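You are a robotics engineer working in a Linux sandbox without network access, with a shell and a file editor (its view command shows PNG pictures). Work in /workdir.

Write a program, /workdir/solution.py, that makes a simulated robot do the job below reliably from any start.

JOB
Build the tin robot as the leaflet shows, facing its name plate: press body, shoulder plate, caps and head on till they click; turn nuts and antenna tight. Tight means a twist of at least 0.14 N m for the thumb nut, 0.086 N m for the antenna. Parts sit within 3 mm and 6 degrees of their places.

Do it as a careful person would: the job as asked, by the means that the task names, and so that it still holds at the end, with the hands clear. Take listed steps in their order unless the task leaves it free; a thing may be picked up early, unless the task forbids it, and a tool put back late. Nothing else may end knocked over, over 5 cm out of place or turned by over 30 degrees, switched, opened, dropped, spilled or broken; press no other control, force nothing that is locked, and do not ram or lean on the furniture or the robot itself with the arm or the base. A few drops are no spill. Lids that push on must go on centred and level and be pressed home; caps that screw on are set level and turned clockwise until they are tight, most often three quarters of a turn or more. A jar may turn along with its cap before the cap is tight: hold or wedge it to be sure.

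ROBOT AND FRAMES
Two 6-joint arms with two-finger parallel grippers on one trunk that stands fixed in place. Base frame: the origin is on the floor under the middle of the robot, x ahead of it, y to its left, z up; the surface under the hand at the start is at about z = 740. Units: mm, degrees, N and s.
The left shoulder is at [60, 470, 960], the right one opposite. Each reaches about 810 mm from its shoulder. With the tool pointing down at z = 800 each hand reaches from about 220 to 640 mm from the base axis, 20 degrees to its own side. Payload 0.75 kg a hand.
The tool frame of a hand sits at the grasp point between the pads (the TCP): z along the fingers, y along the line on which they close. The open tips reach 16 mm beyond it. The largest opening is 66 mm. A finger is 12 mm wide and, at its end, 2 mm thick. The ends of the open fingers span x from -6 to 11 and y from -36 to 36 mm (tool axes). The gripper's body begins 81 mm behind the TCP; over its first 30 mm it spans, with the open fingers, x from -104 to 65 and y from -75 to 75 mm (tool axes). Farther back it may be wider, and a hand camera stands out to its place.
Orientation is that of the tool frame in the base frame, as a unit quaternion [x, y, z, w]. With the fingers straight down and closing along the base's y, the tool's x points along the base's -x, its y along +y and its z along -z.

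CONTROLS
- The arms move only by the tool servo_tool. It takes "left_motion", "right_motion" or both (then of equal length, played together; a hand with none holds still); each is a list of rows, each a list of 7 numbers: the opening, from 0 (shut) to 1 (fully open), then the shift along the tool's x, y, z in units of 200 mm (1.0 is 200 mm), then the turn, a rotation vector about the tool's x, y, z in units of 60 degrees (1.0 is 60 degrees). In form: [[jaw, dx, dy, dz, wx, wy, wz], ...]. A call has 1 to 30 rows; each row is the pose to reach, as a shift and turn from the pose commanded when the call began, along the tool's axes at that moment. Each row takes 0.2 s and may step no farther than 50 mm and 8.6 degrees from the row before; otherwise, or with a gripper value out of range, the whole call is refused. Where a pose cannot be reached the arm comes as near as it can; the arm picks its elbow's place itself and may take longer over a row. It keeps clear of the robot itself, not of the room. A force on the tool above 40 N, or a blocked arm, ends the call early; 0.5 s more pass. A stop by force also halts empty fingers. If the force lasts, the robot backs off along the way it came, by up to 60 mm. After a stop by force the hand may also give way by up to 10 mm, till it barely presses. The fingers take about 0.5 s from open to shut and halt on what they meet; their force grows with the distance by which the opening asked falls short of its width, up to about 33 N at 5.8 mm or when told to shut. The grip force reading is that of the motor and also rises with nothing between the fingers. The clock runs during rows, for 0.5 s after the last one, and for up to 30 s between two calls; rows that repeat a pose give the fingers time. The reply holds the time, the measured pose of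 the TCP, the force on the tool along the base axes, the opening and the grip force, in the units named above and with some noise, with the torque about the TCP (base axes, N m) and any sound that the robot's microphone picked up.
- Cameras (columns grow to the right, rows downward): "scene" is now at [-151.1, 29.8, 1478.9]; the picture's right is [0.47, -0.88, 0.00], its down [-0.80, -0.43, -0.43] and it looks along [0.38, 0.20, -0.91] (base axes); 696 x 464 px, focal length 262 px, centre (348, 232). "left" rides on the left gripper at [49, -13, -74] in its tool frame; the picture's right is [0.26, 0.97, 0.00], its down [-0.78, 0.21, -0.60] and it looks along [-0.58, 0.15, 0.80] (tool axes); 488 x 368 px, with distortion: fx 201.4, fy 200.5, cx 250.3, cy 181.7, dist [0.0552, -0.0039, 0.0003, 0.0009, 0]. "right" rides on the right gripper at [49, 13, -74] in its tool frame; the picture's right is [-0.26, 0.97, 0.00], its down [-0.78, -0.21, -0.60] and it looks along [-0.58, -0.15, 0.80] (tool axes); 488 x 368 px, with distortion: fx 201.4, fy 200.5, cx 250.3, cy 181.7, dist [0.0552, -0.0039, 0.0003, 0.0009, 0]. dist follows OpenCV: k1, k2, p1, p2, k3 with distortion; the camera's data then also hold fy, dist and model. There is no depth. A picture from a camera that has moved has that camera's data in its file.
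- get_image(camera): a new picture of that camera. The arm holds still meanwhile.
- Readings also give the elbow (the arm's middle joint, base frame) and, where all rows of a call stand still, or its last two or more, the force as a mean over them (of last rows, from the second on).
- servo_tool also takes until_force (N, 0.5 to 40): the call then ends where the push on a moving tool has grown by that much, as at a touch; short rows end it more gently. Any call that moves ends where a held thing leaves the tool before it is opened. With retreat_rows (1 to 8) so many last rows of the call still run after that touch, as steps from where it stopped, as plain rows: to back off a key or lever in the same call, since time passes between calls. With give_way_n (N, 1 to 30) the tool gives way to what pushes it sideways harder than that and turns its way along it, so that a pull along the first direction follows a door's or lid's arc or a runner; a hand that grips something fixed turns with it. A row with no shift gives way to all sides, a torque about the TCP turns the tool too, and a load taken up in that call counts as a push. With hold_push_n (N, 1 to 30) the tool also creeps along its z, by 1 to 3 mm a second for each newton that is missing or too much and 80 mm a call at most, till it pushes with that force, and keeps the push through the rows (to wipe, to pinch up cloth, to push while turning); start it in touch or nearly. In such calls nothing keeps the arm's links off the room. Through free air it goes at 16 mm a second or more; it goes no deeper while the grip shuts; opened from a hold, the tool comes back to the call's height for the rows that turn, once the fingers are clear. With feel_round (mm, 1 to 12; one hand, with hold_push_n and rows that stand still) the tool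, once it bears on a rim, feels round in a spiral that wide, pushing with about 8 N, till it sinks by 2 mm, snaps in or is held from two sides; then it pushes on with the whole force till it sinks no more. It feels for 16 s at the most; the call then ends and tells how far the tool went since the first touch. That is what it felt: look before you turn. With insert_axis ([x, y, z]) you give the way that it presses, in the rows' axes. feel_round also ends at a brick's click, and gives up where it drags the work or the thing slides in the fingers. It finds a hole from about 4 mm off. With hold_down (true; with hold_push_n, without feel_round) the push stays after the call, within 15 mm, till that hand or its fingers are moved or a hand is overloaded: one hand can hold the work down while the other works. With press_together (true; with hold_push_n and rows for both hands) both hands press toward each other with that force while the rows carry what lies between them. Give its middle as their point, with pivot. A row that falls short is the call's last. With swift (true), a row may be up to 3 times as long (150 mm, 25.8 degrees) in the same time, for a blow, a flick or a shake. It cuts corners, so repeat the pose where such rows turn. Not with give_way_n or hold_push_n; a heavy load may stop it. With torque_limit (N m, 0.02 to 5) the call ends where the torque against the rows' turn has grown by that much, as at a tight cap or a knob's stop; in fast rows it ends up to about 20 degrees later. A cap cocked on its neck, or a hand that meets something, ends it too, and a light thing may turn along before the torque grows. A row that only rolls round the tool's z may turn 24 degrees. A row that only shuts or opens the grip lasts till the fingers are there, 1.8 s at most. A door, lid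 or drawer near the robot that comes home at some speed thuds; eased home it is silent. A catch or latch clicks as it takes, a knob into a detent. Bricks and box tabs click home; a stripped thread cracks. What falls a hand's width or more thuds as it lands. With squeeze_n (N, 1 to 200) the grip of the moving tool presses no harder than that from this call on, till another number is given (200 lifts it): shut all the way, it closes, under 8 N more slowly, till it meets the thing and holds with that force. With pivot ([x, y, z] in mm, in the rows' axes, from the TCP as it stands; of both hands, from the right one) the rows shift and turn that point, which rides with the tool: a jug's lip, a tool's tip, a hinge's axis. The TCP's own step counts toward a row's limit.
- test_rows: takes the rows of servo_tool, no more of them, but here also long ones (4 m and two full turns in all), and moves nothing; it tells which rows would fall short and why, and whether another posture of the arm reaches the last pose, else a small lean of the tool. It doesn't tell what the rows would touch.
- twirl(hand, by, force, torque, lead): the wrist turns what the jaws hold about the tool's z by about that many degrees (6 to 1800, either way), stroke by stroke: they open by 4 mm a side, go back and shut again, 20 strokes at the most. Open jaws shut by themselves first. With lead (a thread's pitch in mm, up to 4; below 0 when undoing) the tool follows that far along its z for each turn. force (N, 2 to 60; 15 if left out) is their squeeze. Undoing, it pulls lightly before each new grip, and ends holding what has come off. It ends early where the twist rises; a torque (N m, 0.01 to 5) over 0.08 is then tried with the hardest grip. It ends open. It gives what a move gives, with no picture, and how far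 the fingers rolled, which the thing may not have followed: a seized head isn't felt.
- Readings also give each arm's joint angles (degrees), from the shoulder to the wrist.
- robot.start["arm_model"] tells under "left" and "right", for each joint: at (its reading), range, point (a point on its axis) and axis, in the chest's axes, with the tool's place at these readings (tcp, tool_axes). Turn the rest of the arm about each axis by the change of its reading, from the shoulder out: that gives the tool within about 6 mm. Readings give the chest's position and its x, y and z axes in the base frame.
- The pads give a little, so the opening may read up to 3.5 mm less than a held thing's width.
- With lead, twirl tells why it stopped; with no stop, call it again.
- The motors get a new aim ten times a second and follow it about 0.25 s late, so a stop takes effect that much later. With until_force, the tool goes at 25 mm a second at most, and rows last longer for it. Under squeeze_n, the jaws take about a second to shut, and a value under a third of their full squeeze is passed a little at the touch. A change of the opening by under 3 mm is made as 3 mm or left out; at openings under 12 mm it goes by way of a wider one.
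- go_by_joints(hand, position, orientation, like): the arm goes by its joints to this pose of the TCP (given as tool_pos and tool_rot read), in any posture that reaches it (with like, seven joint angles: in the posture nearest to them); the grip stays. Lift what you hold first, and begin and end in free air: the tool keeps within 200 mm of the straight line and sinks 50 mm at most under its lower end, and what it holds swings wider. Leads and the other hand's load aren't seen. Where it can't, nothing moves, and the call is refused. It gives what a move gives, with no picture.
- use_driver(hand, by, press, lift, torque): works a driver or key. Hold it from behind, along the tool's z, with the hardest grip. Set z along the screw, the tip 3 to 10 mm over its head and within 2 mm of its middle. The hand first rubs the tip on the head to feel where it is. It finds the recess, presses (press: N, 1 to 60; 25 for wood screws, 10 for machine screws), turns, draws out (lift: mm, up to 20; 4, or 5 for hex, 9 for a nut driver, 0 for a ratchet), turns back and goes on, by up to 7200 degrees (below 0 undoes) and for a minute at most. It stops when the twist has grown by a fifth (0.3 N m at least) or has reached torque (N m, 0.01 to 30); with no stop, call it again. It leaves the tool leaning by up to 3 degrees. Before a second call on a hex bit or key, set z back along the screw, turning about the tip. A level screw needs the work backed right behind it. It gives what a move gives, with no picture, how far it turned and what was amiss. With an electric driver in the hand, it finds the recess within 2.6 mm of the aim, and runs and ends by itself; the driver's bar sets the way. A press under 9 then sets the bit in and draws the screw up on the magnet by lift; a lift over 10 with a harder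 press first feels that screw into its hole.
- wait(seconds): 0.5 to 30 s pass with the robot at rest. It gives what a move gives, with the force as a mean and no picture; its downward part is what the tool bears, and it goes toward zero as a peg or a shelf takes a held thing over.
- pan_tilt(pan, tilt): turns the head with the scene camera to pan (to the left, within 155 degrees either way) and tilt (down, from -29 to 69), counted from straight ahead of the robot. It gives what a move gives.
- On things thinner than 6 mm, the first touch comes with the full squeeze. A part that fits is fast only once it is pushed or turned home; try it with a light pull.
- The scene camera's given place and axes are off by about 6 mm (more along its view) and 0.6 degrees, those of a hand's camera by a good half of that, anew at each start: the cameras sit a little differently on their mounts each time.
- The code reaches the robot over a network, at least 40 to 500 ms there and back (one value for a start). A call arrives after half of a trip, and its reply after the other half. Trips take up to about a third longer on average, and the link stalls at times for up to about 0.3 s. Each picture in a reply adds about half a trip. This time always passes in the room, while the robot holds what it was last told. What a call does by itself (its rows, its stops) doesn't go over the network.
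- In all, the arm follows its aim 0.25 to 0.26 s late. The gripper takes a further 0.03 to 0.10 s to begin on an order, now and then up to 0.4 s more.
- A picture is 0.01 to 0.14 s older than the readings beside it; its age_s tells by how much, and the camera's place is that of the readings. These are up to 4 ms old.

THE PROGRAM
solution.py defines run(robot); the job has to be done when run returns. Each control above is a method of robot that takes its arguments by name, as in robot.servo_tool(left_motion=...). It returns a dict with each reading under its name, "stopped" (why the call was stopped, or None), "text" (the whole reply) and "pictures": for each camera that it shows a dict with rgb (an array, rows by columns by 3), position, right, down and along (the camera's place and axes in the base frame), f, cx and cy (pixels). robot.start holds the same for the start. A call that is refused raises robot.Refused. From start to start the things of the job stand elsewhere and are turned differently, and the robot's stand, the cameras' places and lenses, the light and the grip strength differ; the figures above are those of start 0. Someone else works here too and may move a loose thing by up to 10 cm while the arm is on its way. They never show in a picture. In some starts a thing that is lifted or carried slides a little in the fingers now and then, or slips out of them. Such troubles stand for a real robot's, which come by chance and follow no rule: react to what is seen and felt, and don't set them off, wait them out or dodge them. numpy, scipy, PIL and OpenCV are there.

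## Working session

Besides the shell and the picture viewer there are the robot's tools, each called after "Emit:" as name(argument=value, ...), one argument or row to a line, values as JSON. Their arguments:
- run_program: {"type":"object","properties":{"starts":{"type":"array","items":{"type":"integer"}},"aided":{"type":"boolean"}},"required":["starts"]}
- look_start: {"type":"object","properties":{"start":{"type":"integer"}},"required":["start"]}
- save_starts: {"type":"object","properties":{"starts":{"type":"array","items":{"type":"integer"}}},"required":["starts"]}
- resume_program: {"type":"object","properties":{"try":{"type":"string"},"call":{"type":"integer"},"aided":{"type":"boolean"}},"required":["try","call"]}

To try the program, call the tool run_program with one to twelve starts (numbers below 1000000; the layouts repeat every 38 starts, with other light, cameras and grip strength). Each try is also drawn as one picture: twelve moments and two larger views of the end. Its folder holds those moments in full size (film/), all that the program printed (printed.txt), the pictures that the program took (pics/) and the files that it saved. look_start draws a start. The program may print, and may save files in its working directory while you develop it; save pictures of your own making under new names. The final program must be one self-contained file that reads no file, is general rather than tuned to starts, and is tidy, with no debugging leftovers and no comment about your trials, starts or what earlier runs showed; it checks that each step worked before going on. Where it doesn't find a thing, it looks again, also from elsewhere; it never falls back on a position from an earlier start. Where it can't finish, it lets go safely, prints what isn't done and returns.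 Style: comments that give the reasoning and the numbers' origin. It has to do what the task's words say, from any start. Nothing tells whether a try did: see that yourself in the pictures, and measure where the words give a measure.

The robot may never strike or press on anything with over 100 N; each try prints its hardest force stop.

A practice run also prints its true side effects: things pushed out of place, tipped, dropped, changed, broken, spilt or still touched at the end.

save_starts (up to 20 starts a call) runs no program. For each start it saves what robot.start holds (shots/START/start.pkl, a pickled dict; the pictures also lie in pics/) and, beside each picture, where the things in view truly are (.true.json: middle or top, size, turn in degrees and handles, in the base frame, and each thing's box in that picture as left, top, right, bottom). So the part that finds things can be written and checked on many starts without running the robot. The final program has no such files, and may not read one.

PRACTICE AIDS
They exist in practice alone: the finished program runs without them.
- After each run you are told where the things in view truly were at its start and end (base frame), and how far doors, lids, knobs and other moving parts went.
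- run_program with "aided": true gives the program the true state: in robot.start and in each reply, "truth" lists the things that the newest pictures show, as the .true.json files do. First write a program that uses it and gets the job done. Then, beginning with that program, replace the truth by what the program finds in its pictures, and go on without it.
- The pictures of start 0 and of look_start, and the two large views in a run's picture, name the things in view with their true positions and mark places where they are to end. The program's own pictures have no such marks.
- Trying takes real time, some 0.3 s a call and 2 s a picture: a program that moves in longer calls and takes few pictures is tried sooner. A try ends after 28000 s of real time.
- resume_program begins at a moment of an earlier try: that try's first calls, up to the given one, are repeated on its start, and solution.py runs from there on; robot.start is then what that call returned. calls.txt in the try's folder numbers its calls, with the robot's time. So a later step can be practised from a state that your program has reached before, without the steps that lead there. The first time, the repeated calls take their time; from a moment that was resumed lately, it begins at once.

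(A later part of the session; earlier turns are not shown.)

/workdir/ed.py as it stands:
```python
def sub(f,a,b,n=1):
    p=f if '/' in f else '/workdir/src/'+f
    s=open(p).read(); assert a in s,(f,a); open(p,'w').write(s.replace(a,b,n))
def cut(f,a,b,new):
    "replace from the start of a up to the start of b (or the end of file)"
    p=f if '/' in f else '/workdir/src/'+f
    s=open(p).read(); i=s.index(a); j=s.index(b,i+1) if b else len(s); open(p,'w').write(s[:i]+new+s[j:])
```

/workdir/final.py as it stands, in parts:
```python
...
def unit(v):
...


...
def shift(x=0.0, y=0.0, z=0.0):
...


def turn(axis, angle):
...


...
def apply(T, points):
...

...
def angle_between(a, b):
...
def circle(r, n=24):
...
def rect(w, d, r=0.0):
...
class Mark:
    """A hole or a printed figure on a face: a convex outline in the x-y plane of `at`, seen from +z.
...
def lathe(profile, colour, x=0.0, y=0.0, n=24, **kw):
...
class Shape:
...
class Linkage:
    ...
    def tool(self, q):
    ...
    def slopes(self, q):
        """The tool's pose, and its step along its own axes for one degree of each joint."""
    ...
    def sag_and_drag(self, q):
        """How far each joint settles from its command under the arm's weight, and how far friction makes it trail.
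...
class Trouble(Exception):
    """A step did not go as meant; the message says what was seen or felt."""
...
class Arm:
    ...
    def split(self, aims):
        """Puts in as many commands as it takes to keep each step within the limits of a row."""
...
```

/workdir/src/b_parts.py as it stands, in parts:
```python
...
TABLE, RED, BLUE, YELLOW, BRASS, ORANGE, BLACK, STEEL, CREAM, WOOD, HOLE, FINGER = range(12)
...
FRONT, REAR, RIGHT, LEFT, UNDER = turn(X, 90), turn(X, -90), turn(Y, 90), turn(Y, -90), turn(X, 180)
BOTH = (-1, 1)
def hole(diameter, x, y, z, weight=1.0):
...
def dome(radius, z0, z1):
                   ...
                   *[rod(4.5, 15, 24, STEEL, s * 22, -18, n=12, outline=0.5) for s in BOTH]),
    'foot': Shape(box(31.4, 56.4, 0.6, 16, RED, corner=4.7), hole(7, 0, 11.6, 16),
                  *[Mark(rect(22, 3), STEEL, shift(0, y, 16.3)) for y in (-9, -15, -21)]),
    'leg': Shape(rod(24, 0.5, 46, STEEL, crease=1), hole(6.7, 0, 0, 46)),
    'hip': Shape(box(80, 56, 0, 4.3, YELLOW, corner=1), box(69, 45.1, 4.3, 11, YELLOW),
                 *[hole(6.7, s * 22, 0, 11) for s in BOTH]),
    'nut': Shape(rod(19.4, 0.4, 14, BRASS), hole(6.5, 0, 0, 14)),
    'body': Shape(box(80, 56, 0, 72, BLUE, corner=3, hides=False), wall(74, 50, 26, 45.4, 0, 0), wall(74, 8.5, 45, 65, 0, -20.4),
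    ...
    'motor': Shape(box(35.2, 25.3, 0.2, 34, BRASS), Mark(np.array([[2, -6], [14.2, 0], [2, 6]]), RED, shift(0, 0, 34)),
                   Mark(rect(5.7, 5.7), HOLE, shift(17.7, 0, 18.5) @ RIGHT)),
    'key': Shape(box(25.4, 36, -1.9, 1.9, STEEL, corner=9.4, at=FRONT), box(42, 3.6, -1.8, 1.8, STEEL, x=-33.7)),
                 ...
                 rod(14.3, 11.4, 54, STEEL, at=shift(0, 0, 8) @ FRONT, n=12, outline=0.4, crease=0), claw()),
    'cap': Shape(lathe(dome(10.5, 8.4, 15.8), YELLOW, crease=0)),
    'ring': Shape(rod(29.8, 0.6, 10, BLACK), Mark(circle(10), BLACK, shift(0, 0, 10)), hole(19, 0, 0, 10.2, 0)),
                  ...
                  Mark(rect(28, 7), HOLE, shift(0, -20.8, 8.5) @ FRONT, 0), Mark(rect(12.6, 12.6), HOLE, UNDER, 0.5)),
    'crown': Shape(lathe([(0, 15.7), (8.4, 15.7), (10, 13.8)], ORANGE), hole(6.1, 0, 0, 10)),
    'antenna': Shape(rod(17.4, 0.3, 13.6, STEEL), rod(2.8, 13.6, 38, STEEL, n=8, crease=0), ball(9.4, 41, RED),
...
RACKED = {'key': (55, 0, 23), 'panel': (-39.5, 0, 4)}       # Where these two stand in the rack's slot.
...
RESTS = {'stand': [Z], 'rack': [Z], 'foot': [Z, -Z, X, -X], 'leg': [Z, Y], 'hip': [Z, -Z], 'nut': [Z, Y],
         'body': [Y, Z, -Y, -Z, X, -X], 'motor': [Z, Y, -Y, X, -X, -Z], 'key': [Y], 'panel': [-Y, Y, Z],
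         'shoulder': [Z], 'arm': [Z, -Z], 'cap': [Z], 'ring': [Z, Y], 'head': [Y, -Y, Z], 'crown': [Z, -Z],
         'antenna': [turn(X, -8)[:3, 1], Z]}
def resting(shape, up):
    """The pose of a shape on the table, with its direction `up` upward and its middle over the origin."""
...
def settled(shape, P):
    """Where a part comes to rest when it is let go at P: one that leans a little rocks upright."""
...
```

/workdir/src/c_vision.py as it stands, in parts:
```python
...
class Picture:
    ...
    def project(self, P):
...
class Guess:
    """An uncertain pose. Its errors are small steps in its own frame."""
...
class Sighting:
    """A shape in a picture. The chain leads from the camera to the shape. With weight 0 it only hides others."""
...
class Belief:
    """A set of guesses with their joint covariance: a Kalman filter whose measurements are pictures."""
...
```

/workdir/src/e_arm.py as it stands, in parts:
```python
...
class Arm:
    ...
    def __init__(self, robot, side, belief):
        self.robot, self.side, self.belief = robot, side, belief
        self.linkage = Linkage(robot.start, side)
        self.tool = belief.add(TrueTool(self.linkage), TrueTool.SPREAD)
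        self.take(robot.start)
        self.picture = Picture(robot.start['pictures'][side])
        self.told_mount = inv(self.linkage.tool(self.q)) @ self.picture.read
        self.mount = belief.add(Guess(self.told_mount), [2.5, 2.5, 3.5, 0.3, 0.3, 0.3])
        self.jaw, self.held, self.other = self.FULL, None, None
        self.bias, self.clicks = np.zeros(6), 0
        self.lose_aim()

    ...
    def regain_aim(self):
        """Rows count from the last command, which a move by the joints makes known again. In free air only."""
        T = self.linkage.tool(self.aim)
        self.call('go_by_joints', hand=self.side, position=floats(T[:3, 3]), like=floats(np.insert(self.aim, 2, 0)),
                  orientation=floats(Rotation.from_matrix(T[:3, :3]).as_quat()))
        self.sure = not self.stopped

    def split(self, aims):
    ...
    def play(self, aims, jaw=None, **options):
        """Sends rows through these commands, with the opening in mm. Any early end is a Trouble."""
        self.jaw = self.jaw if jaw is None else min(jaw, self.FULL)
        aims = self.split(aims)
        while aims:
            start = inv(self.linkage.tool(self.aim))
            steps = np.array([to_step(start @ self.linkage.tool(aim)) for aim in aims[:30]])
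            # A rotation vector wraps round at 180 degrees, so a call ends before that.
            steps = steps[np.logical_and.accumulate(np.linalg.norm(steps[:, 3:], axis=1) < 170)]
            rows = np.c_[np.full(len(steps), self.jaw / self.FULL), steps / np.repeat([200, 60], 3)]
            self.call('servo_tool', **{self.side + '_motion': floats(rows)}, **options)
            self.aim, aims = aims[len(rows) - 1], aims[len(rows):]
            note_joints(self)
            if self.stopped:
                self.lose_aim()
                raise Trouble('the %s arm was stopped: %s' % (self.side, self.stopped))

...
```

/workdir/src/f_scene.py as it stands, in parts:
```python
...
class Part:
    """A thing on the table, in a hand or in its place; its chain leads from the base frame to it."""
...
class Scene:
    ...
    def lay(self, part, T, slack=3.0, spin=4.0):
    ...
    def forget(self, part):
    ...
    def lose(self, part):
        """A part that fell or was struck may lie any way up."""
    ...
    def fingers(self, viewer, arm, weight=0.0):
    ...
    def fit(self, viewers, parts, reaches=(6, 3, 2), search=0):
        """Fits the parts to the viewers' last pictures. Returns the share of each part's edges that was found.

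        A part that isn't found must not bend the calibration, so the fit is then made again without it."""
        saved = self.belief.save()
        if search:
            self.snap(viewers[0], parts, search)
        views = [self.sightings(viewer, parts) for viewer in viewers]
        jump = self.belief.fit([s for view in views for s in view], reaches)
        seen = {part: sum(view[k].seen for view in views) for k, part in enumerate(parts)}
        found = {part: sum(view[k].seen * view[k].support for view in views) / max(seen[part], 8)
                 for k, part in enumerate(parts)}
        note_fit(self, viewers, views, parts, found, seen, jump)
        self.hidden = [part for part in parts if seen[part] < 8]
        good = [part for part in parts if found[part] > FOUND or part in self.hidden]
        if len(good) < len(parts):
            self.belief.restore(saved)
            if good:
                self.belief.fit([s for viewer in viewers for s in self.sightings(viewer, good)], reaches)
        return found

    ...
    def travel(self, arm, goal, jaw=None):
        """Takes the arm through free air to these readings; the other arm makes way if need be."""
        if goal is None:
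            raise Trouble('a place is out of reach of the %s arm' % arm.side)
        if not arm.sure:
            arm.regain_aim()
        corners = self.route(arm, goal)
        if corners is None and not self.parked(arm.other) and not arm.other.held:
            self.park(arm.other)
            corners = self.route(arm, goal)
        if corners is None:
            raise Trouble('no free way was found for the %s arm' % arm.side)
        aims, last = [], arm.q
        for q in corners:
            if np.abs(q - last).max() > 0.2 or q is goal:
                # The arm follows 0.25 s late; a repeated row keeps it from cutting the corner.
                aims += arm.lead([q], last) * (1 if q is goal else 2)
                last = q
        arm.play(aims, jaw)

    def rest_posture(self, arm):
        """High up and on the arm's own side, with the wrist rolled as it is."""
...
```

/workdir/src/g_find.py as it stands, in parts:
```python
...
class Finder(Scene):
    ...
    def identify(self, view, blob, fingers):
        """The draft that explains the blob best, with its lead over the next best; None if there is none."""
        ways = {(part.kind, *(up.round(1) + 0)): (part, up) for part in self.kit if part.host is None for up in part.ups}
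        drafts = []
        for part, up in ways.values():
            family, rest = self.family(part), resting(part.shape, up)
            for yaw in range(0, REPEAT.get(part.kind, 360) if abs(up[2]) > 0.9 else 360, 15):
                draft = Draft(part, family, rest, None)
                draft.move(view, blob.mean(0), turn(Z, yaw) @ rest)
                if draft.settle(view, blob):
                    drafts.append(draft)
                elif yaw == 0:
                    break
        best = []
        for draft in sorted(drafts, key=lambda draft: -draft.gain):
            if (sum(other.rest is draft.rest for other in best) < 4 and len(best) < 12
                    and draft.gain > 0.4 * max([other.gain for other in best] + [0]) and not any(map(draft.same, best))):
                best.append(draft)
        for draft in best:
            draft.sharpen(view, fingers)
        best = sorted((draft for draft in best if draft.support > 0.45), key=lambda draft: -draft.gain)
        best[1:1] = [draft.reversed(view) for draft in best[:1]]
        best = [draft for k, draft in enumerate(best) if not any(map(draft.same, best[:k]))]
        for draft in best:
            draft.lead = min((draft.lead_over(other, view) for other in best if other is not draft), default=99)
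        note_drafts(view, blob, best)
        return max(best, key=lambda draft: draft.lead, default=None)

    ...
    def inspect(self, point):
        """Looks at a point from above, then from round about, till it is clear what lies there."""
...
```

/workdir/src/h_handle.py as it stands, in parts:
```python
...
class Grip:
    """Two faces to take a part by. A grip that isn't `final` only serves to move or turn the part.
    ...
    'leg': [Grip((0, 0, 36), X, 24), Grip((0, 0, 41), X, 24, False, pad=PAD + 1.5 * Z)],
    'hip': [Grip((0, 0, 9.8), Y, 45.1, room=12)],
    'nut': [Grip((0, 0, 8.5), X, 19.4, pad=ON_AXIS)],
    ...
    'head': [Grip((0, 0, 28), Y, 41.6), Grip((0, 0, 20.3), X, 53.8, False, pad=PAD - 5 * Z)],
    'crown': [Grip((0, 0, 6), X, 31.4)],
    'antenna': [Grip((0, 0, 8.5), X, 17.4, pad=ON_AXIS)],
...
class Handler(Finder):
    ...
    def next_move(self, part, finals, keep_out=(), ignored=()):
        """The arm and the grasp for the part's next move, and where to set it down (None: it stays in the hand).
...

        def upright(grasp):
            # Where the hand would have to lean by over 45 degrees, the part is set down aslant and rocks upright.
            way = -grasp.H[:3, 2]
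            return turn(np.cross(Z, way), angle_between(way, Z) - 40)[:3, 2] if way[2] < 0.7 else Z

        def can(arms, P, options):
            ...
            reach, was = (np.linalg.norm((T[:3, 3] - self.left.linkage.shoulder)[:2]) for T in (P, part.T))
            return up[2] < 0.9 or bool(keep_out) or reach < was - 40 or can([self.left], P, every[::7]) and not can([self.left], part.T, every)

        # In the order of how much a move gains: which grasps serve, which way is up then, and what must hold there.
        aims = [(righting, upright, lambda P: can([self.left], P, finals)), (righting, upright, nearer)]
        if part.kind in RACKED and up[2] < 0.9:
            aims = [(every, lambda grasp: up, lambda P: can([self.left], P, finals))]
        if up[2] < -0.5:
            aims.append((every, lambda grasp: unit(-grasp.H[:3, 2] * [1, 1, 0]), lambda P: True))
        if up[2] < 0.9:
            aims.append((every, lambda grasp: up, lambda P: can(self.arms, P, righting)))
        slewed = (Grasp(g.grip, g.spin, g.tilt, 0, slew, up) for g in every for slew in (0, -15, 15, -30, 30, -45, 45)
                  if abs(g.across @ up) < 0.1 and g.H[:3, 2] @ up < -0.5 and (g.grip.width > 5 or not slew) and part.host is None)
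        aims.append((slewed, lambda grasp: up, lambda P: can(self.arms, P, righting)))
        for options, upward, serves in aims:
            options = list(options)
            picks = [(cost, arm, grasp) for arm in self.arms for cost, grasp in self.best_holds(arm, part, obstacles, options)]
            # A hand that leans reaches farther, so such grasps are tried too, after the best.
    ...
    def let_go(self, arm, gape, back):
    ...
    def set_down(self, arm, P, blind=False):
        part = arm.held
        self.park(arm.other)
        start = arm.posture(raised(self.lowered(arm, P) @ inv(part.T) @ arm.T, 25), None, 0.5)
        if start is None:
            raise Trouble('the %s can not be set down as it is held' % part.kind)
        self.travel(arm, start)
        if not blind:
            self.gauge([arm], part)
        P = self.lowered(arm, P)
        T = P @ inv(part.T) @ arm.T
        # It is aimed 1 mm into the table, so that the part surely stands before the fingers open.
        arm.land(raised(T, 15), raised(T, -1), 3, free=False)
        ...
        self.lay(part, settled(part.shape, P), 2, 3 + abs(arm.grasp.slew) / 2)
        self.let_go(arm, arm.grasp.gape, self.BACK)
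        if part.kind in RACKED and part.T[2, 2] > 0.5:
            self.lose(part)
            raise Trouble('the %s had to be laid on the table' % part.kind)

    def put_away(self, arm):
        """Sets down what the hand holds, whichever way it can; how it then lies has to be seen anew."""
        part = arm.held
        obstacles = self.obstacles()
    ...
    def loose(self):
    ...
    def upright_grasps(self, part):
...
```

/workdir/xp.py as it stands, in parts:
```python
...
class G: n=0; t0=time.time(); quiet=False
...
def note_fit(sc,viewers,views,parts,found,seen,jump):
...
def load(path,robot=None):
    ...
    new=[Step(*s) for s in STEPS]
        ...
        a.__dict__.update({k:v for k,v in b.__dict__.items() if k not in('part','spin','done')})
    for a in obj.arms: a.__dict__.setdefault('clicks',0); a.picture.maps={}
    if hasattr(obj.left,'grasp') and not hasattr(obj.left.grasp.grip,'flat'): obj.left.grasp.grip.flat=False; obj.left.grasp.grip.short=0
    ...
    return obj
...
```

```bash
cd /workdir; cat > t7.py <<'E'
from xp import *
import glob,re
G.quiet=True
sc=load('056_start13/ck_468.pkl')
rows=[]
for d in sorted(glob.glob('runs/05[46]*')):
    J=np.loadtxt(d+'/joints.txt'); 
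    for l in open(d+'/out.txt'):
        m=re.search(r'^(\d+) +grasp miss \[(.*?)\]',l)
        if not m: continue
        n=int(m.group(1)); miss=np.array(m.group(2).split(),float); k=np.flatnonzero(J[:,0]==n)
        if not len(k): continue
        k=k[0]; side=J[k,1]; prev=[i for i in range(k-1,max(k-4,0),-1) if J[i,1]==side][:1]
        if not prev: continue
        arm=sc.left if side else sc.right
        def res(i):
            q,aim,lean=J[i,3:9],J[i,9:15],J[i,15:21]; s,dr=arm.linkage.sag_and_drag(q); return q-(aim+s-lean*dr)
        T,S=arm.linkage.slopes(J[k,3:9])
        rows.append((d[5:],n,side,J[k,2],miss,res(k),res(prev[0]),S,J[k,3:9],J[k,15:21],J[prev[0],15:21]))
for r in rows:
    if np.linalg.norm(r[4][:3])>4: print(r[0],r[1],'L' if r[2] else 'R',r[3],r[4][:3],'res',r[5][:5],'prev',r[6][:5],'q',r[8][:5].round(),r[9][:3],r[10][:3])
for side in (0,1):
    R=[r for r in rows if r[2]==side]; print(side,len(R),'miss sd',np.sqrt((np.array([r[4][:3] for r in R])**2).mean(0)))
    for g in (0,.5,1): print(g,np.sqrt((np.array([(r[7]@(r[5]-g*r[6]))[:3] for r in R])**2).mean(0)))
    print('mean res',np.mean([r[5] for r in R],0))
E
python t7.py
```

```text
054_start1 421 L 1.0 [ 0.74 -2.6   3.21] res [ 0.4   0.22  0.09 -0.   -0.24] prev [-0.33  0.   -0.27  0.19  0.37] q [-11.  46.  73.   3.  62.] [1. 1. 1.] [-1.  1.  1.]
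054_start1 513 R 1.0 [ 2.91  1.68 -2.21] res [ 0.08 -0.78  1.1   0.1  -0.15] prev [ 0.37 -0.88  1.48 -0.04 -0.9 ] q [47. 51. 63. -1. 67.] [1. 1. 1.] [ 1.  1. -1.]
054_start1 606 R 1.0 [ 0.67 -3.95  2.21] res [-0.26 -0.07  0.56  0.38  0.23] prev [-0.34 -0.49  0.02  0.13  0.31] q [23. 36. 99. -1. 46.] [1. 1. 1.] [ 1.  1. -1.]
054_start3 516 R 1.0 [3.76 3.81 1.4 ] res [ 0.38 -0.47  1.27  0.02 -0.72] prev [ 0.36 -0.6   1.15 -0.04 -0.48] q [53. 38. 90.  1. 52.] [1. 1. 1.] [ 1.  1. -1.]
054_start3 555 R 1.0 [ 2.72 -4.24  1.26] res [ 0.21 -0.31  0.96 -0.3  -0.36] prev [ 0.35 -0.71  1.1  -0.24 -0.34] q [ 38.  23. 125.   1.  32.] [1. 1. 1.] [1. 1. 1.]
054_start3 591 R 1.0 [3.43 2.29 1.38] res [-0.2  -0.32  0.99 -0.13 -0.7 ] prev [-0.07 -0.4   0.57 -0.05 -0.21] q [  5.  26. 119.   1.  35.] [1. 1. 1.] [-1.  1.  1.]
054_start3 672 R 1.0 [ 6.   -1.14  2.51] res [-0.01 -0.66  1.7  -0.15 -0.48] prev [ 0.09 -1.18  2.09  0.01 -1.01] q [31. 50. 71.  1. 60.] [1. 1. 1.] [ 1.  1. -1.]
054_start3 796 R 1.0 [4.88 1.79 2.66] res [ 0.27 -1.33  2.89 -0.29 -1.43] prev [ 0.11 -1.63  3.27  0.27 -1.74] q [24. 63. 44.  1. 73.] [1. 1. 1.] [ 1.  1. -1.]
054_start3 832 R 1.0 [ 2.93 -2.81  1.  ] res [ 0.07 -1.57  3.1  -0.46 -1.76] prev [ 0.13 -1.71  3.17 -0.12 -1.48] q [ 37.  65.  43. -18.  58.] [-1.  1. -1.] [ 1.  1. -1.]
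054_start5 605 R 1.0 [5.25 2.65 5.82] res [ 0.59  0.76 -0.18  0.32 -0.2 ] prev [ 0.59  0.65  0.23  0.45 -0.64] q [40. 45. 81. -1. 53.] [1. 1. 1.] [ 1.  1. -1.]
054_start5 642 R 1.0 [3.71 3.4  5.26] res [ 0.72  0.68  0.2   0.02 -0.42] prev [ 0.72  0.53  0.42  0.16 -0.5 ] q [14. 38. 95. -2. 46.] [1. 1. 1.] [ 1.  1. -1.]
054_start5 683 R 1.0 [1.   3.29 4.15] res [ 0.57  0.9  -0.42  0.19  0.01] prev [ 0.69  0.77 -0.79  0.34  0.26] q [41. 60. 50. -2. 69.] [1. 1. 1.] [ 1.  1. -1.]
056_start21 122 L 1.0 [-3.51  1.42 -2.09] res [-0.17 -0.14  0.05  0.02 -0.13] prev [-0.12 -0.11 -0.35  0.39  0.48] q [ 40.  63.  46. -13.  55.] [-1.  1. -1.] [ 1.  1. -1.]
056_start21 585 R 1.0 [-4.52 -0.35  3.14] res [ 0.48  0.64 -0.39  0.28 -0.2 ] prev [ 0.63  0.42 -0.88  0.15  0.38] q [22. 41. 90. -4. 53.] [1. 1. 1.] [ 1.  1. -1.]
0 31 miss sd [2.68 2.1  2.28]
0 [3.1  2.75 3.04]
0.5 [1.92 1.79 2.04]
1 [1.61 2.23 1.92]
mean res [ 0.15 -0.11  0.61  0.2  -0.39 -0.07]
1 159 miss sd [1.03 1.05 0.95]
0 [1.1  1.34 0.96]
0.5 [1.37 1.77 1.23]
1 [2.08 2.65 1.81]
mean res [ 0.09 -0.02  0.12  0.07 -0.09  0.07]
```

```bash
cd /workdir; cat > t7.py <<'E'
from xp import *
G.quiet=True
sc=load('056_start13/ck_468.pkl')
for d in ('054_start3','054_start5'):
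  J=np.loadtxt('runs/'+d+'/joints.txt')
  for side,arm in ((0,sc.right),(1,sc.left)):
    out=[]
    for r in J[J[:,1]==side]:
        q,aim,lean=r[3:9],r[9:15],r[15:21]; s,dr=arm.linkage.sag_and_drag(q); T,S=arm.linkage.slopes(q)
        e=S@(q-(aim+s-lean*dr)); out.append(np.r_[r[0],e[:3],T[:3,:3]@e[:3],e[3:]])
    out=np.array(out); print(d,side,len(out))
    for c in np.array_split(out,9): print('  ',int(c[0,0]),np.median(c[:,1:],0).round(1),c[:,4:7].std(0).round(1))
E
python t7.py; grep -h "go_by_joints" runs/054_start3/log.txt | cut -c1-50 | tr '\n' ' ' | sed 's/go_by_joints {.hand.: //g; s/position[^#]*//g'
```

```text
054_start3 0 145
   4 [-0.4  1.3 -0.5 -0.9  1.4  1.5 -0.  -0.3 -0.1] [2.2 2.  1.3]
   139 [-0.2  2.1 -1.8 -2.   1.1  1.3 -0.2 -0.1 -0.1] [2.4 1.7 1.3]
   416 [ 2.4  3.5 -0.9 -4.9 -1.7  0.9  0.1  0.1 -0. ] [2.1 1.6 2.2]
   524 [ 2.4  0.3 -1.8 -3.9 -1.9  1.4  0.1 -0.1  0.1] [1.6 1.  1.2]
   591 [ 2.5  2.7 -1.8 -3.6 -0.8  1.4  0.  -0.2  0. ] [2.  1.8 1.7]
   639 [ 3.4  0.9 -2.1 -3.7 -2.   1.6  0.1 -0.1 -0. ] [2.2 1.2 1.8]
   714 [ 1.   0.8 -2.6 -2.9 -1.4  1.9  0.  -0.2 -0.1] [1.8 1.  1.6]
   761 [ 1.6  1.5 -1.  -3.1 -0.7  1.8  0.3 -0.1 -0.1] [2.8 2.  2.1]
   815 [ 2.1  2.  -3.  -3.2 -1.7  1.6  0.  -0.3 -0.2] [3.1 1.2 2. ]
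054_start3 1 434
   2 [ 0.2 -0.8 -1.  -0.9 -0.7  0.4  0.1 -0.1 -0.1] [1.9 1.8 1.5]
   88 [ 0.2 -0.7  0.1 -0.7 -0.5 -0.   0.  -0.1 -0. ] [1.2 1.  1.4]
   196 [ 0.8 -0.4  0.8 -1.  -0.1 -0.8  0.  -0.1 -0.1] [0.9 1.1 1.1]
   294 [ 0.2 -0.3  0.6  0.1  0.1 -0.6 -0.   0.1 -0.2] [0.6 1.  0.8]
   392 [-0.8 -0.3 -1.4  0.1 -0.9  1.4  0.1 -0.1 -0. ] [1.9 1.7 4. ]
   478 [-0.3 -0.4 -0.4 -0.1 -0.4  0.4  0.1 -0.2  0. ] [1.8 1.3 3.3]
   604 [ 0.2 -0.4 -1.6 -0.2 -0.7  1.6  0.1  0.1  0. ] [2.2 1.8 5.2]
   707 [-0.8 -1.  -1.1 -0.8 -1.1  1.1 -0.1 -0.1  0.1] [1.6 1.3 3.1]
   846 [-0.  -0.   0.3 -0.3 -0.9 -0.3  0.  -0.  -0.1] [1.1 0.9 1.3]
054_start5 0 126
   4 [-0.5  1.6 -1.3 -0.1  1.8  1.5 -0.  -0.2  0. ] [1.9 2.2 1.2]
   85 [ 0.8  1.6  1.  -1.4  0.9 -1.2 -0.1 -0.  -0.2] [2.9 1.7 3.4]
   225 [ 2.5  1.5  3.8 -2.1  1.6 -4.1 -0.1  0.  -0.4] [3.3 2.  1.2]
   496 [ 5.4  2.9  4.7 -4.5  2.3 -5.5 -0.1  0.3 -0.4] [3.4 1.6 1. ]
   607 [-0.1  5.3  4.5 -4.1  3.9 -5.  -0.2  0.1 -0.3] [3.6 1.5 2.2]
   649 [-0.4  6.6  3.8 -5.   3.9 -3.7 -0.3 -0.1 -0.3] [4.6 1.7 1.8]
   702 [ 0.4  3.6  4.4 -2.8  3.2 -4.8 -0.4  0.2 -0.3] [4.2 1.5 0.9]
   795 [ 2.3  0.3  3.2 -3.   2.2 -5.1 -0.1  0.4 -0.4] [2.5 1.5 1.4]
   862 [ 2.9 -1.3  5.6 -3.1  3.4 -5.3 -0.   0.3 -0.4] [3.5 1.9 2. ]
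054_start5 1 456
   2 [ 0.1 -0.5 -0.4 -0.4 -0.4  0.4  0.  -0.  -0.1] [1.4 1.2 1.5]
   116 [-0.  -0.3 -0.3 -0.1  0.   0.2 -0.  -0.  -0.2] [2.  1.4 3.2]
   204 [ 0.  -0.3 -0.1 -0.4 -0.1  0.   0.  -0.1 -0.1] [0.9 0.8 1.5]
   307 [-0.1 -0.1  0.6 -0.3 -0.1 -0.6  0.   0.  -0.1] [0.9 0.8 0.6]
   411 [ 0.1 -0.2  0.1  0.  -0.2  0.2  0.1  0.1 -0.2] [1.6 0.9 2.2]
   502 [-0.5  0.2 -0.3  0.3 -0.4  0.3  0.  -0.1 -0.1] [1.3 1.2 3.5]
   617 [ 0.  -0.2 -0.8 -0.  -0.5  0.8  0.1 -0.1 -0.1] [1.8 1.6 3.6]
   744 [-0.   0.1 -1.   0.  -0.1  0.9 -0.1 -0.2 -0. ] [1.8 1.4 5.3]
   841 [ 0.1 -0.2  0.1 -0.2  0.1 -0.3  0.  -0.1 -0.1] [0.8 0.8 1.4]
#1 'left', '#3 'right', '#316 'left', '#388 'left', '#907 'left', '#924 'left', '#935 'left', '
```

```bash
cd /workdir; python - <<'E'
from ed import *
f='src/e_arm.py'
sub(f,"self.bias, self.clicks = np.zeros(6), 0","self.bias, self.clicks, self.calls = np.zeros(6), 0, 0")
sub(f,"        self.sure = not self.stopped\n","        self.sure, self.calls = not self.stopped, 0\n")
sub(f,"            self.aim, aims = aims[len(rows) - 1], aims[len(rows):]\n","            self.aim, aims, self.calls = aims[len(rows) - 1], aims[len(rows):], self.calls + 1\n")
sub('src/f_scene.py',"""        if not arm.sure:
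            arm.regain_aim()
        corners""","""        # Each call counts from the one before, so the command drifts: by a millimetre in ten calls.
        if not arm.sure or arm.calls > 10 and not arm.held:
            arm.regain_aim()
        corners""")
sub('xp.py',"a.__dict__.setdefault('clicks',0);","a.__dict__.setdefault('clicks',0); a.__dict__.setdefault('calls',0);")
E
cat > t7.py <<'E'
from xp import *
G.quiet=True
ims=[]
for ck in (514,516,518,520):
    sc=load('056_start45/ck_%d.pkl'%ck); 
    arm=min(sc.arms,key=lambda a:np.linalg.norm(a.T[:3,3]-[397,376,800]))
    C=arm.T@arm.mount.value; pic=arm.picture
    best=None
    for yaw in (97,):
        P=shift(397,376)@turn(Z,yaw)@resting(SHAPES['motor'],-Y)
        g=Guess(P); S=Sighting(pic,Shape(box(35.2,25.3,0.2,34,BRASS)),[inv(C),g]); 
        Belief((g,[5,3,5,2,5,2])).fit([S]+sc.fingers(arm,arm),(12,8,4,2)); P=g.value
    xs,zs=np.meshgrid(np.arange(-24,24,.15),np.arange(41,-7,-.15))
    uv=pic.project(apply(inv(C)@P,np.c_[xs.ravel(),np.full(xs.size,-13),zs.ravel()])).reshape(*xs.shape,2).astype(np.float32)
    im=cv2.remap(np.clip(pic.rgb,0,255).astype(np.uint8)[:,:,::-1],uv[...,0],uv[...,1],cv2.INTER_CUBIC)
    for x in range(-20,21,10):
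        for z in range(0,41,10): cv2.circle(im,(int((x+24)/.15),int((41-z)/.15)),1,(255,0,255),-1)
    ims.append(im); print(ck,arm.side,S.support,P[:3,3])
cv2.imwrite('v/m.png',np.hstack(ims))
E
python t7.py; grep -n "TINTS" -B1 -A8 src/c_vision.py | head -60
```

```text
514 left 0.8410978750775482 [415.02 384.36 752.45]
516 left 0.8061516129124692 [414.94 384.99 752.69]
518 left 0.8278373174358398 [416.09 382.1  751.47]
520 left 0.8365013847944548 [415.07 384.08 752.03]
68-# The usual tints of the colours from TABLE to HOLE, in the measures of colour_likeness; the last is that of no part.
69:TINTS = np.array([(0, 0, 0), (1.1, 0.15, -0.35), (-0.24, 0.58, -0.3), (0.35, -0.7, -0.2), (0.35, -0.7, -0.2), (0.74, -0.4, -0.1),
70-                  (0.18, 0.15, -0.75), (0.18, 0.14, 0), (0.27, 0, 0.25), (0.35, -0.08, 0), (0.2, 0.1, -1.2), (0, 0, 0)])
71-
72-
73-def colour_likeness(colour, red, blue, light):
74-    """red and blue are the logarithms of R/G and B/G, light that of the brightness; the table has 0, 0, 0."""
75-    if colour == RED:
76-        return ramp(red, 0.3, 0.7) * ramp(blue, -0.3, -0.05)
77-    if colour == BLUE:Traceback (most recent call last):
  File "<stdin>", line 12, in <module>
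  File "/workdir/ed.py", line 3, in sub
    s=open(p).read(); assert a in s,(f,a); open(p,'w').write(s.replace(a,b,n))
      ~~~~^^^
FileNotFoundError: [Errno 2] No such file or directory: '/workdir/src/xp.py'
```

View /workdir/v/m.png

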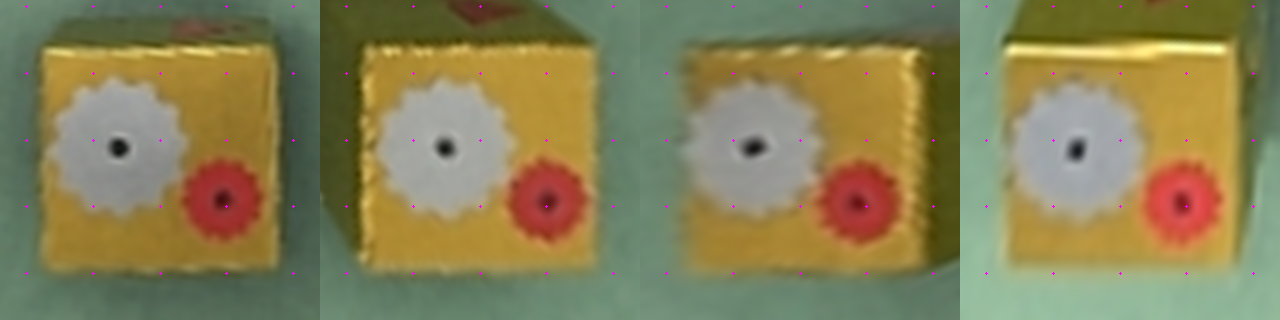

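```bash
cd /workdir; sed -i "s/a.__dict__.setdefault('clicks',0);/a.__dict__.setdefault('clicks',0); a.__dict__.setdefault('calls',0);/" xp.py; grep -c "calls" src/e_arm.py src/f_scene.py xp.py; sed -n 75,221p src/a_geom.py; sed -n 73,100p src/c_vision.py
```

```text
src/e_arm.py:3
src/f_scene.py:2
xp.py:2


def heading(v):
    return math.degrees(math.atan2(v[1], v[0]))


def angle_between(a, b):
    return math.degrees(math.acos(np.clip(unit(a) @ unit(b), -1, 1)))


# ---------------------------------------------------------------------------
# Shapes: a part is a union of convex solids, with flat marks on their faces.
# ---------------------------------------------------------------------------

def circle(r, n=24):
    a = (np.arange(n) + 0.5) * 2 * math.pi / n
    # The polygon is a little larger than the circle, so that their mean widths agree.
    return np.c_[np.cos(a), np.sin(a)] * r * (math.pi / n) / math.sin(math.pi / n)


def rect(w, d, r=0.0):
    signs = [(1, 1), (-1, 1), (-1, -1), (1, -1)]
    if r <= 0:
        return np.array(signs) * [w / 2, d / 2]
    return np.array([[sx * (w / 2 - r) + r * math.cos(a), sy * (d / 2 - r) + r * math.sin(a)]
                     for k, (sx, sy) in enumerate(signs) for a in (k * 90 + np.array([0, 30, 60, 90])) * RAD])


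class Solid:
    """A convex solid, lofted through level outlines [(z, points), ...] from the bottom up.

    `outline` and `crease` tell how much its outline and its inner edges count in a fit."""

    def __init__(self, levels, colour, at=np.eye(4), crease=0.5, outline=1.0, hides=True):
        self.colour, self.hides = colour, hides
        V = apply(at, np.concatenate([np.c_[p, np.full(len(p), z)] for z, p in levels]))
        m, n = len(levels), len(levels[0][1])
        faces = [[i * n + k, i * n + (k + 1) % n, (i + 1) * n + (k + 1) % n, (i + 1) * n + k]
                 for i in range(m - 1) for k in range(n)]
        faces += [list(range(n))[::-1], list(range((m - 1) * n, m * n))]
        normals = np.array([unit(np.cross(V[f], V[f[1:] + f[:1]]).sum(0)) for f in faces])
        normals *= np.sign(np.linalg.det(at))
        self.vertices, self.faces = V, faces
        self.planes = np.c_[normals, -(V @ normals.T).max(0)]
        sides = {}
        for j, f in enumerate(faces):
            for a, b in zip(f, f[1:] + f[:1]):
                sides.setdefault((min(a, b), max(a, b)), []).append(j)
        self.ends = V[np.array(list(sides))]
        self.sides = self.planes[np.array(list(sides.values()))]
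        sharp = (self.sides[:, 0, :3] * self.sides[:, 1, :3]).sum(1) < math.cos(50 * RAD)
        self.weights = np.c_[np.full(len(sharp), outline), crease * sharp]


class Mark:
    """A hole or a printed figure on a face: a convex outline in the x-y plane of `at`, seen from +z.

    With weight 0 it only counts where areas of colour are compared."""

    def __init__(self, points, colour, at, weight=1.0):
        self.colour, self.film = colour, Solid([(-0.3, points), (0.3, points)], colour, at)
        self.vertices = apply(at, np.c_[points, np.zeros(len(points))])
        self.ends = np.stack([self.vertices, np.roll(self.vertices, -1, 0)], 1)
        # Its plane is put 15 mm out, so that it only counts when it is not seen at a grazing angle.
        self.sides = np.tile(np.r_[at[:3, 2], -at[:3, 2] @ at[:3, 3] - 15], (len(points), 2, 1))
        self.weights = np.tile([0, weight], (len(points), 1))


def box(w, d, z0, z1, colour, x=0.0, y=0.0, corner=0.0, **kw):
    outline = rect(w, d, corner) + [x, y]
    return Solid([(z0, outline), (z1, outline)], colour, **kw)


def lathe(profile, colour, x=0.0, y=0.0, n=24, **kw):
    return Solid([(z, circle(r, n) + [x, y]) for z, r in profile], colour, **kw)


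def rod(diameter, z0, z1, colour, x=0.0, y=0.0, **kw):
    return lathe([(z0, diameter / 2), (z1, diameter / 2)], colour, x, y, **kw)


def ball(diameter, z, colour, **kw):
    a = np.array([-75, -45, -15, 15, 45, 75]) * RAD
    return lathe(list(zip(z + 0.51 * diameter * np.sin(a), 0.51 * diameter * np.cos(a))), colour, n=12, **kw)


class Shape:
    def __init__(self, *items):
        self.solids = [s for s in items if isinstance(s, Solid) and s.hides]
        self.films = [s.film for s in items if isinstance(s, Mark)]
        self.vertices = np.concatenate([s.vertices for s in items])
        self.low, self.high = self.vertices.min(0), self.vertices.max(0)
        self.centre = (self.low + self.high) / 2
        self.radius = np.linalg.norm(self.vertices - self.centre, axis=1).max()
        self.planes = np.concatenate([s.planes for s in self.solids])
        self.first_planes = np.cumsum([0] + [len(s.planes) for s in self.solids[:-1]])
        self.solid_colours = np.array([s.colour for s in self.solids])
        self.ends, self.sides, self.weights = (np.concatenate([getattr(s, k) for s in items])
                                               for k in ('ends', 'sides', 'weights'))
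        each = [len(s.ends) for s in items]
        self.middles = np.repeat([s.vertices.mean(0) for s in items], each, axis=0)
        self.colours = np.repeat([s.colour for s in items], each)
        self.printed = np.repeat([isinstance(s, Mark) for s in items], each)

    @cached_property
    def painted(self):
        """The shape with its marks as thin solids, so that rays see them."""
        return Shape(*self.solids, *self.films)

    @cached_property
    def balls(self):
        """Balls of 5 mm radius that fill the shape roughly, for when it is carried."""
        spans = [np.linspace(a + 4, b - 4, int((b - a) / 11) + 1) if b - a > 11 else [(a + b) / 2]
                 for a, b in zip(self.low, self.high)]
        grid = np.stack(np.meshgrid(*spans), -1).reshape(-1, 3)
        grid = grid[self.gaps(grid, np.zeros(len(grid))) < 4]
        return np.c_[grid, np.full(len(grid), 5.0)]

    def gaps(self, points, radii):
        """How far each ball is from the shape at the least; 30 stands for more."""
        gaps = np.full(len(points), 30.0)
        outside = np.linalg.norm(np.maximum(np.maximum(self.low - points, points - self.high), 0), axis=1)
        near = np.flatnonzero(outside - radii < 30)
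        if len(near):
            heights = points[near] @ self.planes[:, :3].T + self.planes[:, 3]
            nearest = np.maximum.reduceat(heights, self.first_planes, axis=1).min(1)
            gaps[near] = np.minimum(np.where(outside[near] > 0, np.maximum(nearest, outside[near]), nearest) - radii[near], 30)
        return gaps

    def edge_weights(self, eye):
        facing = self.sides @ np.r_[eye, 1] > 0
        return self.weights[:, 0] * (facing[:, 0] != facing[:, 1]) + self.weights[:, 1] * facing.all(1)

    def cast(self, eye, rays, margin=0.0):
        """For unit rays from the eye: the distance to the first solid (inf if none) and its colour."""
        depth, colour = np.full(len(rays), np.inf), np.zeros(len(rays), int)
        to_centre = self.centre - eye
        near = np.flatnonzero(to_centre @ to_centre - (rays @ to_centre) ** 2 < (self.radius + abs(margin)) ** 2)
        if len(near):
            rate = rays[near] @ self.planes[:, :3].T
            rate[np.abs(rate) < 1e-9] = 1e-9
            t = (margin - self.planes @ np.r_[eye, 1]) / rate
            enter = np.maximum.reduceat(np.where(rate < 0, t, 0), self.first_planes, axis=1)
            leave = np.minimum.reduceat(np.where(rate > 0, t, np.inf), self.first_planes, axis=1)
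            enter[enter >= leave] = np.inf
            depth[near], colour[near] = enter.min(1), self.solid_colours[enter.argmin(1)]
        return depth, colour
def colour_likeness(colour, red, blue, light):
    """red and blue are the logarithms of R/G and B/G, light that of the brightness; the table has 0, 0, 0."""
    if colour == RED:
        return ramp(red, 0.3, 0.7) * ramp(blue, -0.3, -0.05)
    if colour == BLUE:
        return ramp(blue - red, 0.15, 0.5) * ramp(blue, 0.1, 0.3)
    if colour in (YELLOW, BRASS):
        return ramp(red - blue, 0.2, 0.6) * ramp(blue, 0.05, -0.2)
    if colour == ORANGE:
        return ramp(red, 0.35, 0.6) * ramp(blue, 0.0, -0.25)
    if colour in (BLACK, FINGER):
        return ramp(light, -0.25, -0.7) * ramp(red + blue, 0.05, 0.2) * ramp(np.abs(red - blue), 0.4, 0.2)
    if colour == HOLE:
        return ramp(light, -0.1, -0.9)
    if colour == STEEL:
        return ramp(red + blue, 0.08, 0.25) * ramp(np.abs(red - blue), 0.3, 0.15) * ramp(light, -1.0, -0.6)
    if colour == CREAM:
        return ramp(red, 0.08, 0.18) * ramp(red, 0.42, 0.32) * ramp(red - blue, 0.08, 0.16) * ramp(light, -0.6, -0.3)
    if colour == WOOD:
        return ramp(red, 0.2, 0.33) * ramp(red, 0.75, 0.6) * ramp(blue, 0.12, 0.02) * ramp(blue, -0.5, -0.35)
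    return ramp(np.hypot(red, blue), 0.2, 0.08) * ramp(light, -1.3, -0.9)


# ---------------------------------------------------------------------------
# Fitting shapes to pictures. Every pose that is not known exactly is a Guess
# in a Belief; a Sighting ties a shape to a picture through a chain of
# poses. The fit moves the guesses till the shapes' edges lie on the picture's.
# ---------------------------------------------------------------------------
```

```bash
cd /workdir; python - <<'E'
from ed import *
f='src/b_parts.py'
sub(f,"""                   Mark(rect(5.7, 5.7), HOLE, shift(17.7, 0, 18.5) @ RIGHT)),""","""                   Mark(rect(5.7, 5.7), HOLE, shift(17.7, 0, 18.5) @ RIGHT),
                   Mark(circle(10), STEEL, shift(-6.2, -12.8, 18.8) @ FRONT, 0), Mark(circle(5.8), RED, shift(9.3, -12.8, 11) @ FRONT, 0)),""")
sub(f,"'cap': [Z], 'ring': [Z, Y], 'head': [Y, -Y, Z], 'crown': [Z, -Z],","'cap': [Z, Y, -Z], 'ring': [Z, Y], 'head': [Y, -Y, Z, X, -X], 'crown': [Z, -Z, Y],")
sub(f,"""'cap': Shape(lathe(dome(10.5, 8.4, 15.8), YELLOW, crease=0)),""","""'cap': Shape(lathe(dome(10.5, 8.4, 15.8), YELLOW, crease=0), Mark(circle(3, 16), HOLE, UNDER, 0.5)),""")
sub(f,"""hole(6.1, 0, 0, 10)),""","""hole(6.1, 0, 0, 10), Mark(circle(3.05, 16), HOLE, UNDER)),""")
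sub(f,"""*[hole(6.7, s * 22, 0, 11) for s in BOTH]),""","""*[Mark(circle(3.35, 16), HOLE, shift(s * 22) @ face) for s in BOTH for face in (shift(0, 0, 11), UNDER)]),""")
sub(f,"""corner=4.7), hole(7, 0, 11.6, 16),""","""corner=4.7), hole(7, 0, 11.6, 16), Mark(circle(3.5, 16), HOLE, shift(0, 11.6, 0.6) @ UNDER),""")
sub(f,"""hole(6.7, 0, 0, 46)),""","""hole(6.7, 0, 0, 46), Mark(circle(3.35, 16), HOLE, shift(0, 0, 0.5) @ UNDER)),""")
sub(f,"""hole(6.5, 0, 0, 14)),""","""hole(6.5, 0, 0, 14), Mark(circle(3.25, 16), HOLE, shift(0, 0, 0.4) @ UNDER)),""")
f='src/g_find.py'
sub(f,"len(best) < 12","len(best) < 12 + 3 * len(draft.part.ups)")
f='src/f_scene.py'
sub(f,"""        note_fit(self""","""        for part in parts:
            # The side of a leg that lies mirrors the table, which hides a quarter of its edges.
            found[part] /= 0.75 if part.kind == 'leg' and abs(part.T[2, 2]) < 0.5 else 1
        note_fit(self""")
f='src/h_handle.py'
sub(f,"'hip': [Grip((0, 0, 9.8), Y, 45.1, room=12)],","'hip': [Grip((0, 0, 9.8), Y, 45.1, room=12), Grip((0, 0, 2.5), Y, 56, False)],")
sub(f,"'crown': [Grip((0, 0, 6), X, 31.4)],","'crown': [Grip((0, 0, 6), X, 31.4), Grip((0, 0, 3.5), X, 31.4, False)],")
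sub(f,'''        def upright(grasp):
            # Where the hand would have to lean by over 45 degrees, the part is set down aslant and rocks upright.
            way = -grasp.H[:3, 2]
            return turn(np.cross(Z, way), angle_between(way, Z) - 40)[:3, 2] if way[2] < 0.7 else Z
''','''        def upright(grasp, lean=40):
            # Where the hand would have to lean by over 45 degrees, the part is set down aslant and rocks upright.
            way = -grasp.H[:3, 2]
            return turn(np.cross(Z, way), angle_between(way, Z) - lean)[:3, 2] if way[2] < 0.7 else Z
''')
sub(f,'''            aims.append((every, lambda grasp: unit(-grasp.H[:3, 2] * [1, 1, 0]), lambda P: True))
''','''            # What lies upside down is set on an edge, from which it tips upright or onto a side.
            aims += [([g for g in every if low < g.H[2, 2] < 0.75], lambda grasp: upright(grasp, 52), lambda P: True) for low in (0.5,)]
''')
sub(f,"aims += [([g for g in every if low < g.H[2, 2] < 0.75], lambda grasp: upright(grasp, 52), lambda P: True) for low in (0.5,)]","aims.append(([g for g in every if 0.5 < g.H[2, 2] < 0.65], lambda grasp: upright(grasp, 52), lambda P: True))")
sub(f,'''        self.let_go(arm, arm.grasp.gape, self.BACK)
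        if part.kind in RACKED and part.T[2, 2] > 0.5:
            self.lose(part)
            raise Trouble('the %s had to be laid on the table' % part.kind)
''','''        self.let_go(arm, arm.grasp.gape, self.BACK)
        if not any(part.T[2, :3] @ up > 0.99 for up in RESTS[part.kind]) or part.kind in RACKED and part.T[2, 2] > 0.5:
            point = part.centre
            self.lose(part)
            self.inspect(point)
            if not part.guess:
                raise Trouble('the %s was not seen again after it tipped over' % part.kind)
''')
E
cat > t7.py <<'E'
from xp import *
G.quiet=True
sc=load('056_start13/ck_468.pkl'); sc.forget(sc.left.held)
for p in sc.loose(): sc.forget(p)
sc.right.tool.q=sc.rest_posture(sc.right)
rng=np.random.default_rng(1)
for k in sys.argv[1:]:
    step=next(s for s in sc.steps if s.kind==k); p=Part(k); sc.kit.append(p); step.part=p
    fin=sc.upright_grasps(p)
    for up in RESTS[k]:
        if up[2]>.9: continue
        out=[]
        for t in range(3):
            sc.lay(p,shift(rng.uniform(330,560),rng.uniform(300,560) if t else -100)@turn(Z,rng.uniform(0,360))@resting(p.shape,up)); t0=time.time(); seq=''
            for n in range(4):
                m=sc.next_move(p,fin)
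                if m is None: seq+='FAIL'; break
                a,g,P=m
                if P is None: seq+='ok'; break
                seq+='%s%d>%d '%(a.side[0],g.tilt,angle_between(P[:3,2],Z))
                P=settled(p.shape,P)
                if not any(P[2,:3]@u>.99 for u in RESTS[k]): seq+='tip'; break
                sc.lay(p,P)
            out.append(seq+' %.0fs'%(time.time()-t0))
        print(k,up,out)
    sc.forget(p); sc.kit.pop()
E
python t7.py foot leg hip nut body motor & python t7.py arm cap ring head crown antenna; wait
```

```text
foot [-0. -0. -1.] ['FAIL 17s', 'FAIL 14s', 'FAIL 18s']
foot [1. 0. 0.] ['r50>10 ok 0s', 'l50>10 ok 0s', 'l-90>89 l-50>10 ok 0s']
foot [-1. -0. -0.] ['l50>10 ok 0s', 'l90>89 l50>10 ok 0s', 'l-50>10 ok 0s']
leg [0. 1. 0.] ['r50>10 ok 0s', 'l-90>89 l-50>10 ok 0s', 'l-90>89 l50>10 ok 0s']
hip [-0. -0. -1.] ['l130>77 tip 0s', 'FAIL 12s', 'l130>77 tip 0s']
nut [0. 1. 0.] ['r90>89 r50>10 ok 0s', 'l90>89 l50>10 ok 0s', 'l90>89 l50>10 ok 0s']
body [0. 1. 0.] ['FAIL 1s', 'l50>10 ok 0s', 'l-130>89 l50>10 ok 1s']
body [-0. -1. -0.] ['FAIL 0s', 'l-55>89 l-50>10 ok 1s', 'l-50>10 ok 0s']
body [-0. -0. -1.] ['r130>77 tip 0s', 'l130>77 tip 0s', 'l-130>77 tip 0s']
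body [1. 0. 0.] ['r-100>89 l-50>10 ok 0s', 'l-50>10 ok 0s', 'l50>10 ok 0s']
body [-1. -0. -0.] ['l50>10 ok 0s', 'l-90>89 l-50>10 ok 0s', 'l-50>10 ok 0s']
motor [0. 1. 0.] ['r-90>89 l50>10 ok 0s', 'l-50>10 ok 0s', 'l-50>10 ok 0s']
motor [-0. -1. -0.] ['r-50>10 ok 0s', 'l-50>10 ok 0s', 'l-50>10 ok 0s']
motor [1. 0. 0.] ['r90>89 r50>10 ok 0s', 'l90>89 l50>10 ok 0s', 'l50>10 ok 0s']
motor [-1. -0. -0.] ['r50>10 ok 0s', 'l50>10 ok 0s', 'l90>89 l50>10 ok 0s']
motor [-0. -0. -1.] ['FAIL 23s', 'FAIL 15s', 'FAIL 16s']
arm [-0. -0. -1.] ['r130>77 tip 0s', 'FAIL 11s', 'l130>77 tip 0s']
cap [0. 1. 0.] ['r50>10 ok 0s', 'l-50>10 ok 0s', 'l-50>10 ok 0s']
cap [-0. -0. -1.] ['FAIL 38s', 'FAIL 25s', 'FAIL 25s']
ring [0. 1. 0.] ['r50>10 ok 0s', 'l-90>89 l-50>10 ok 0s', 'l-90>89 l-50>10 ok 0s']
head [0. 1. 0.] ['r50>10 ok 0s', 'l-50>10 ok 0s', 'l-50>10 ok 0s']
head [-0. -1. -0.] ['r-90>89 l50>10 ok 0s', 'l-50>10 ok 0s', 'l-50>10 ok 0s']
head [1. 0. 0.] ['l50>10 ok 0s', 'l50>10 ok 0s', 'l50>10 ok 0s']
head [-1. -0. -0.] ['r-90>89 l-50>10 ok 0s', 'l-50>10 ok 0s', 'l-50>10 ok 0s']
crown [-0. -0. -1.] ['FAIL 15s', 'FAIL 25s', 'FAIL 19s']
crown [0. 1. 0.] ['r-100>89 l50>10 ok 0s', 'l90>89 l50>10 ok 0s', 'l50>10 ok 0s']
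antenna [ 0.    0.99 -0.14] ['r-100>97 l50>10 ok 0s', 'l100>97 l50>10 ok 0s', 'l50>10 ok 0s']
```

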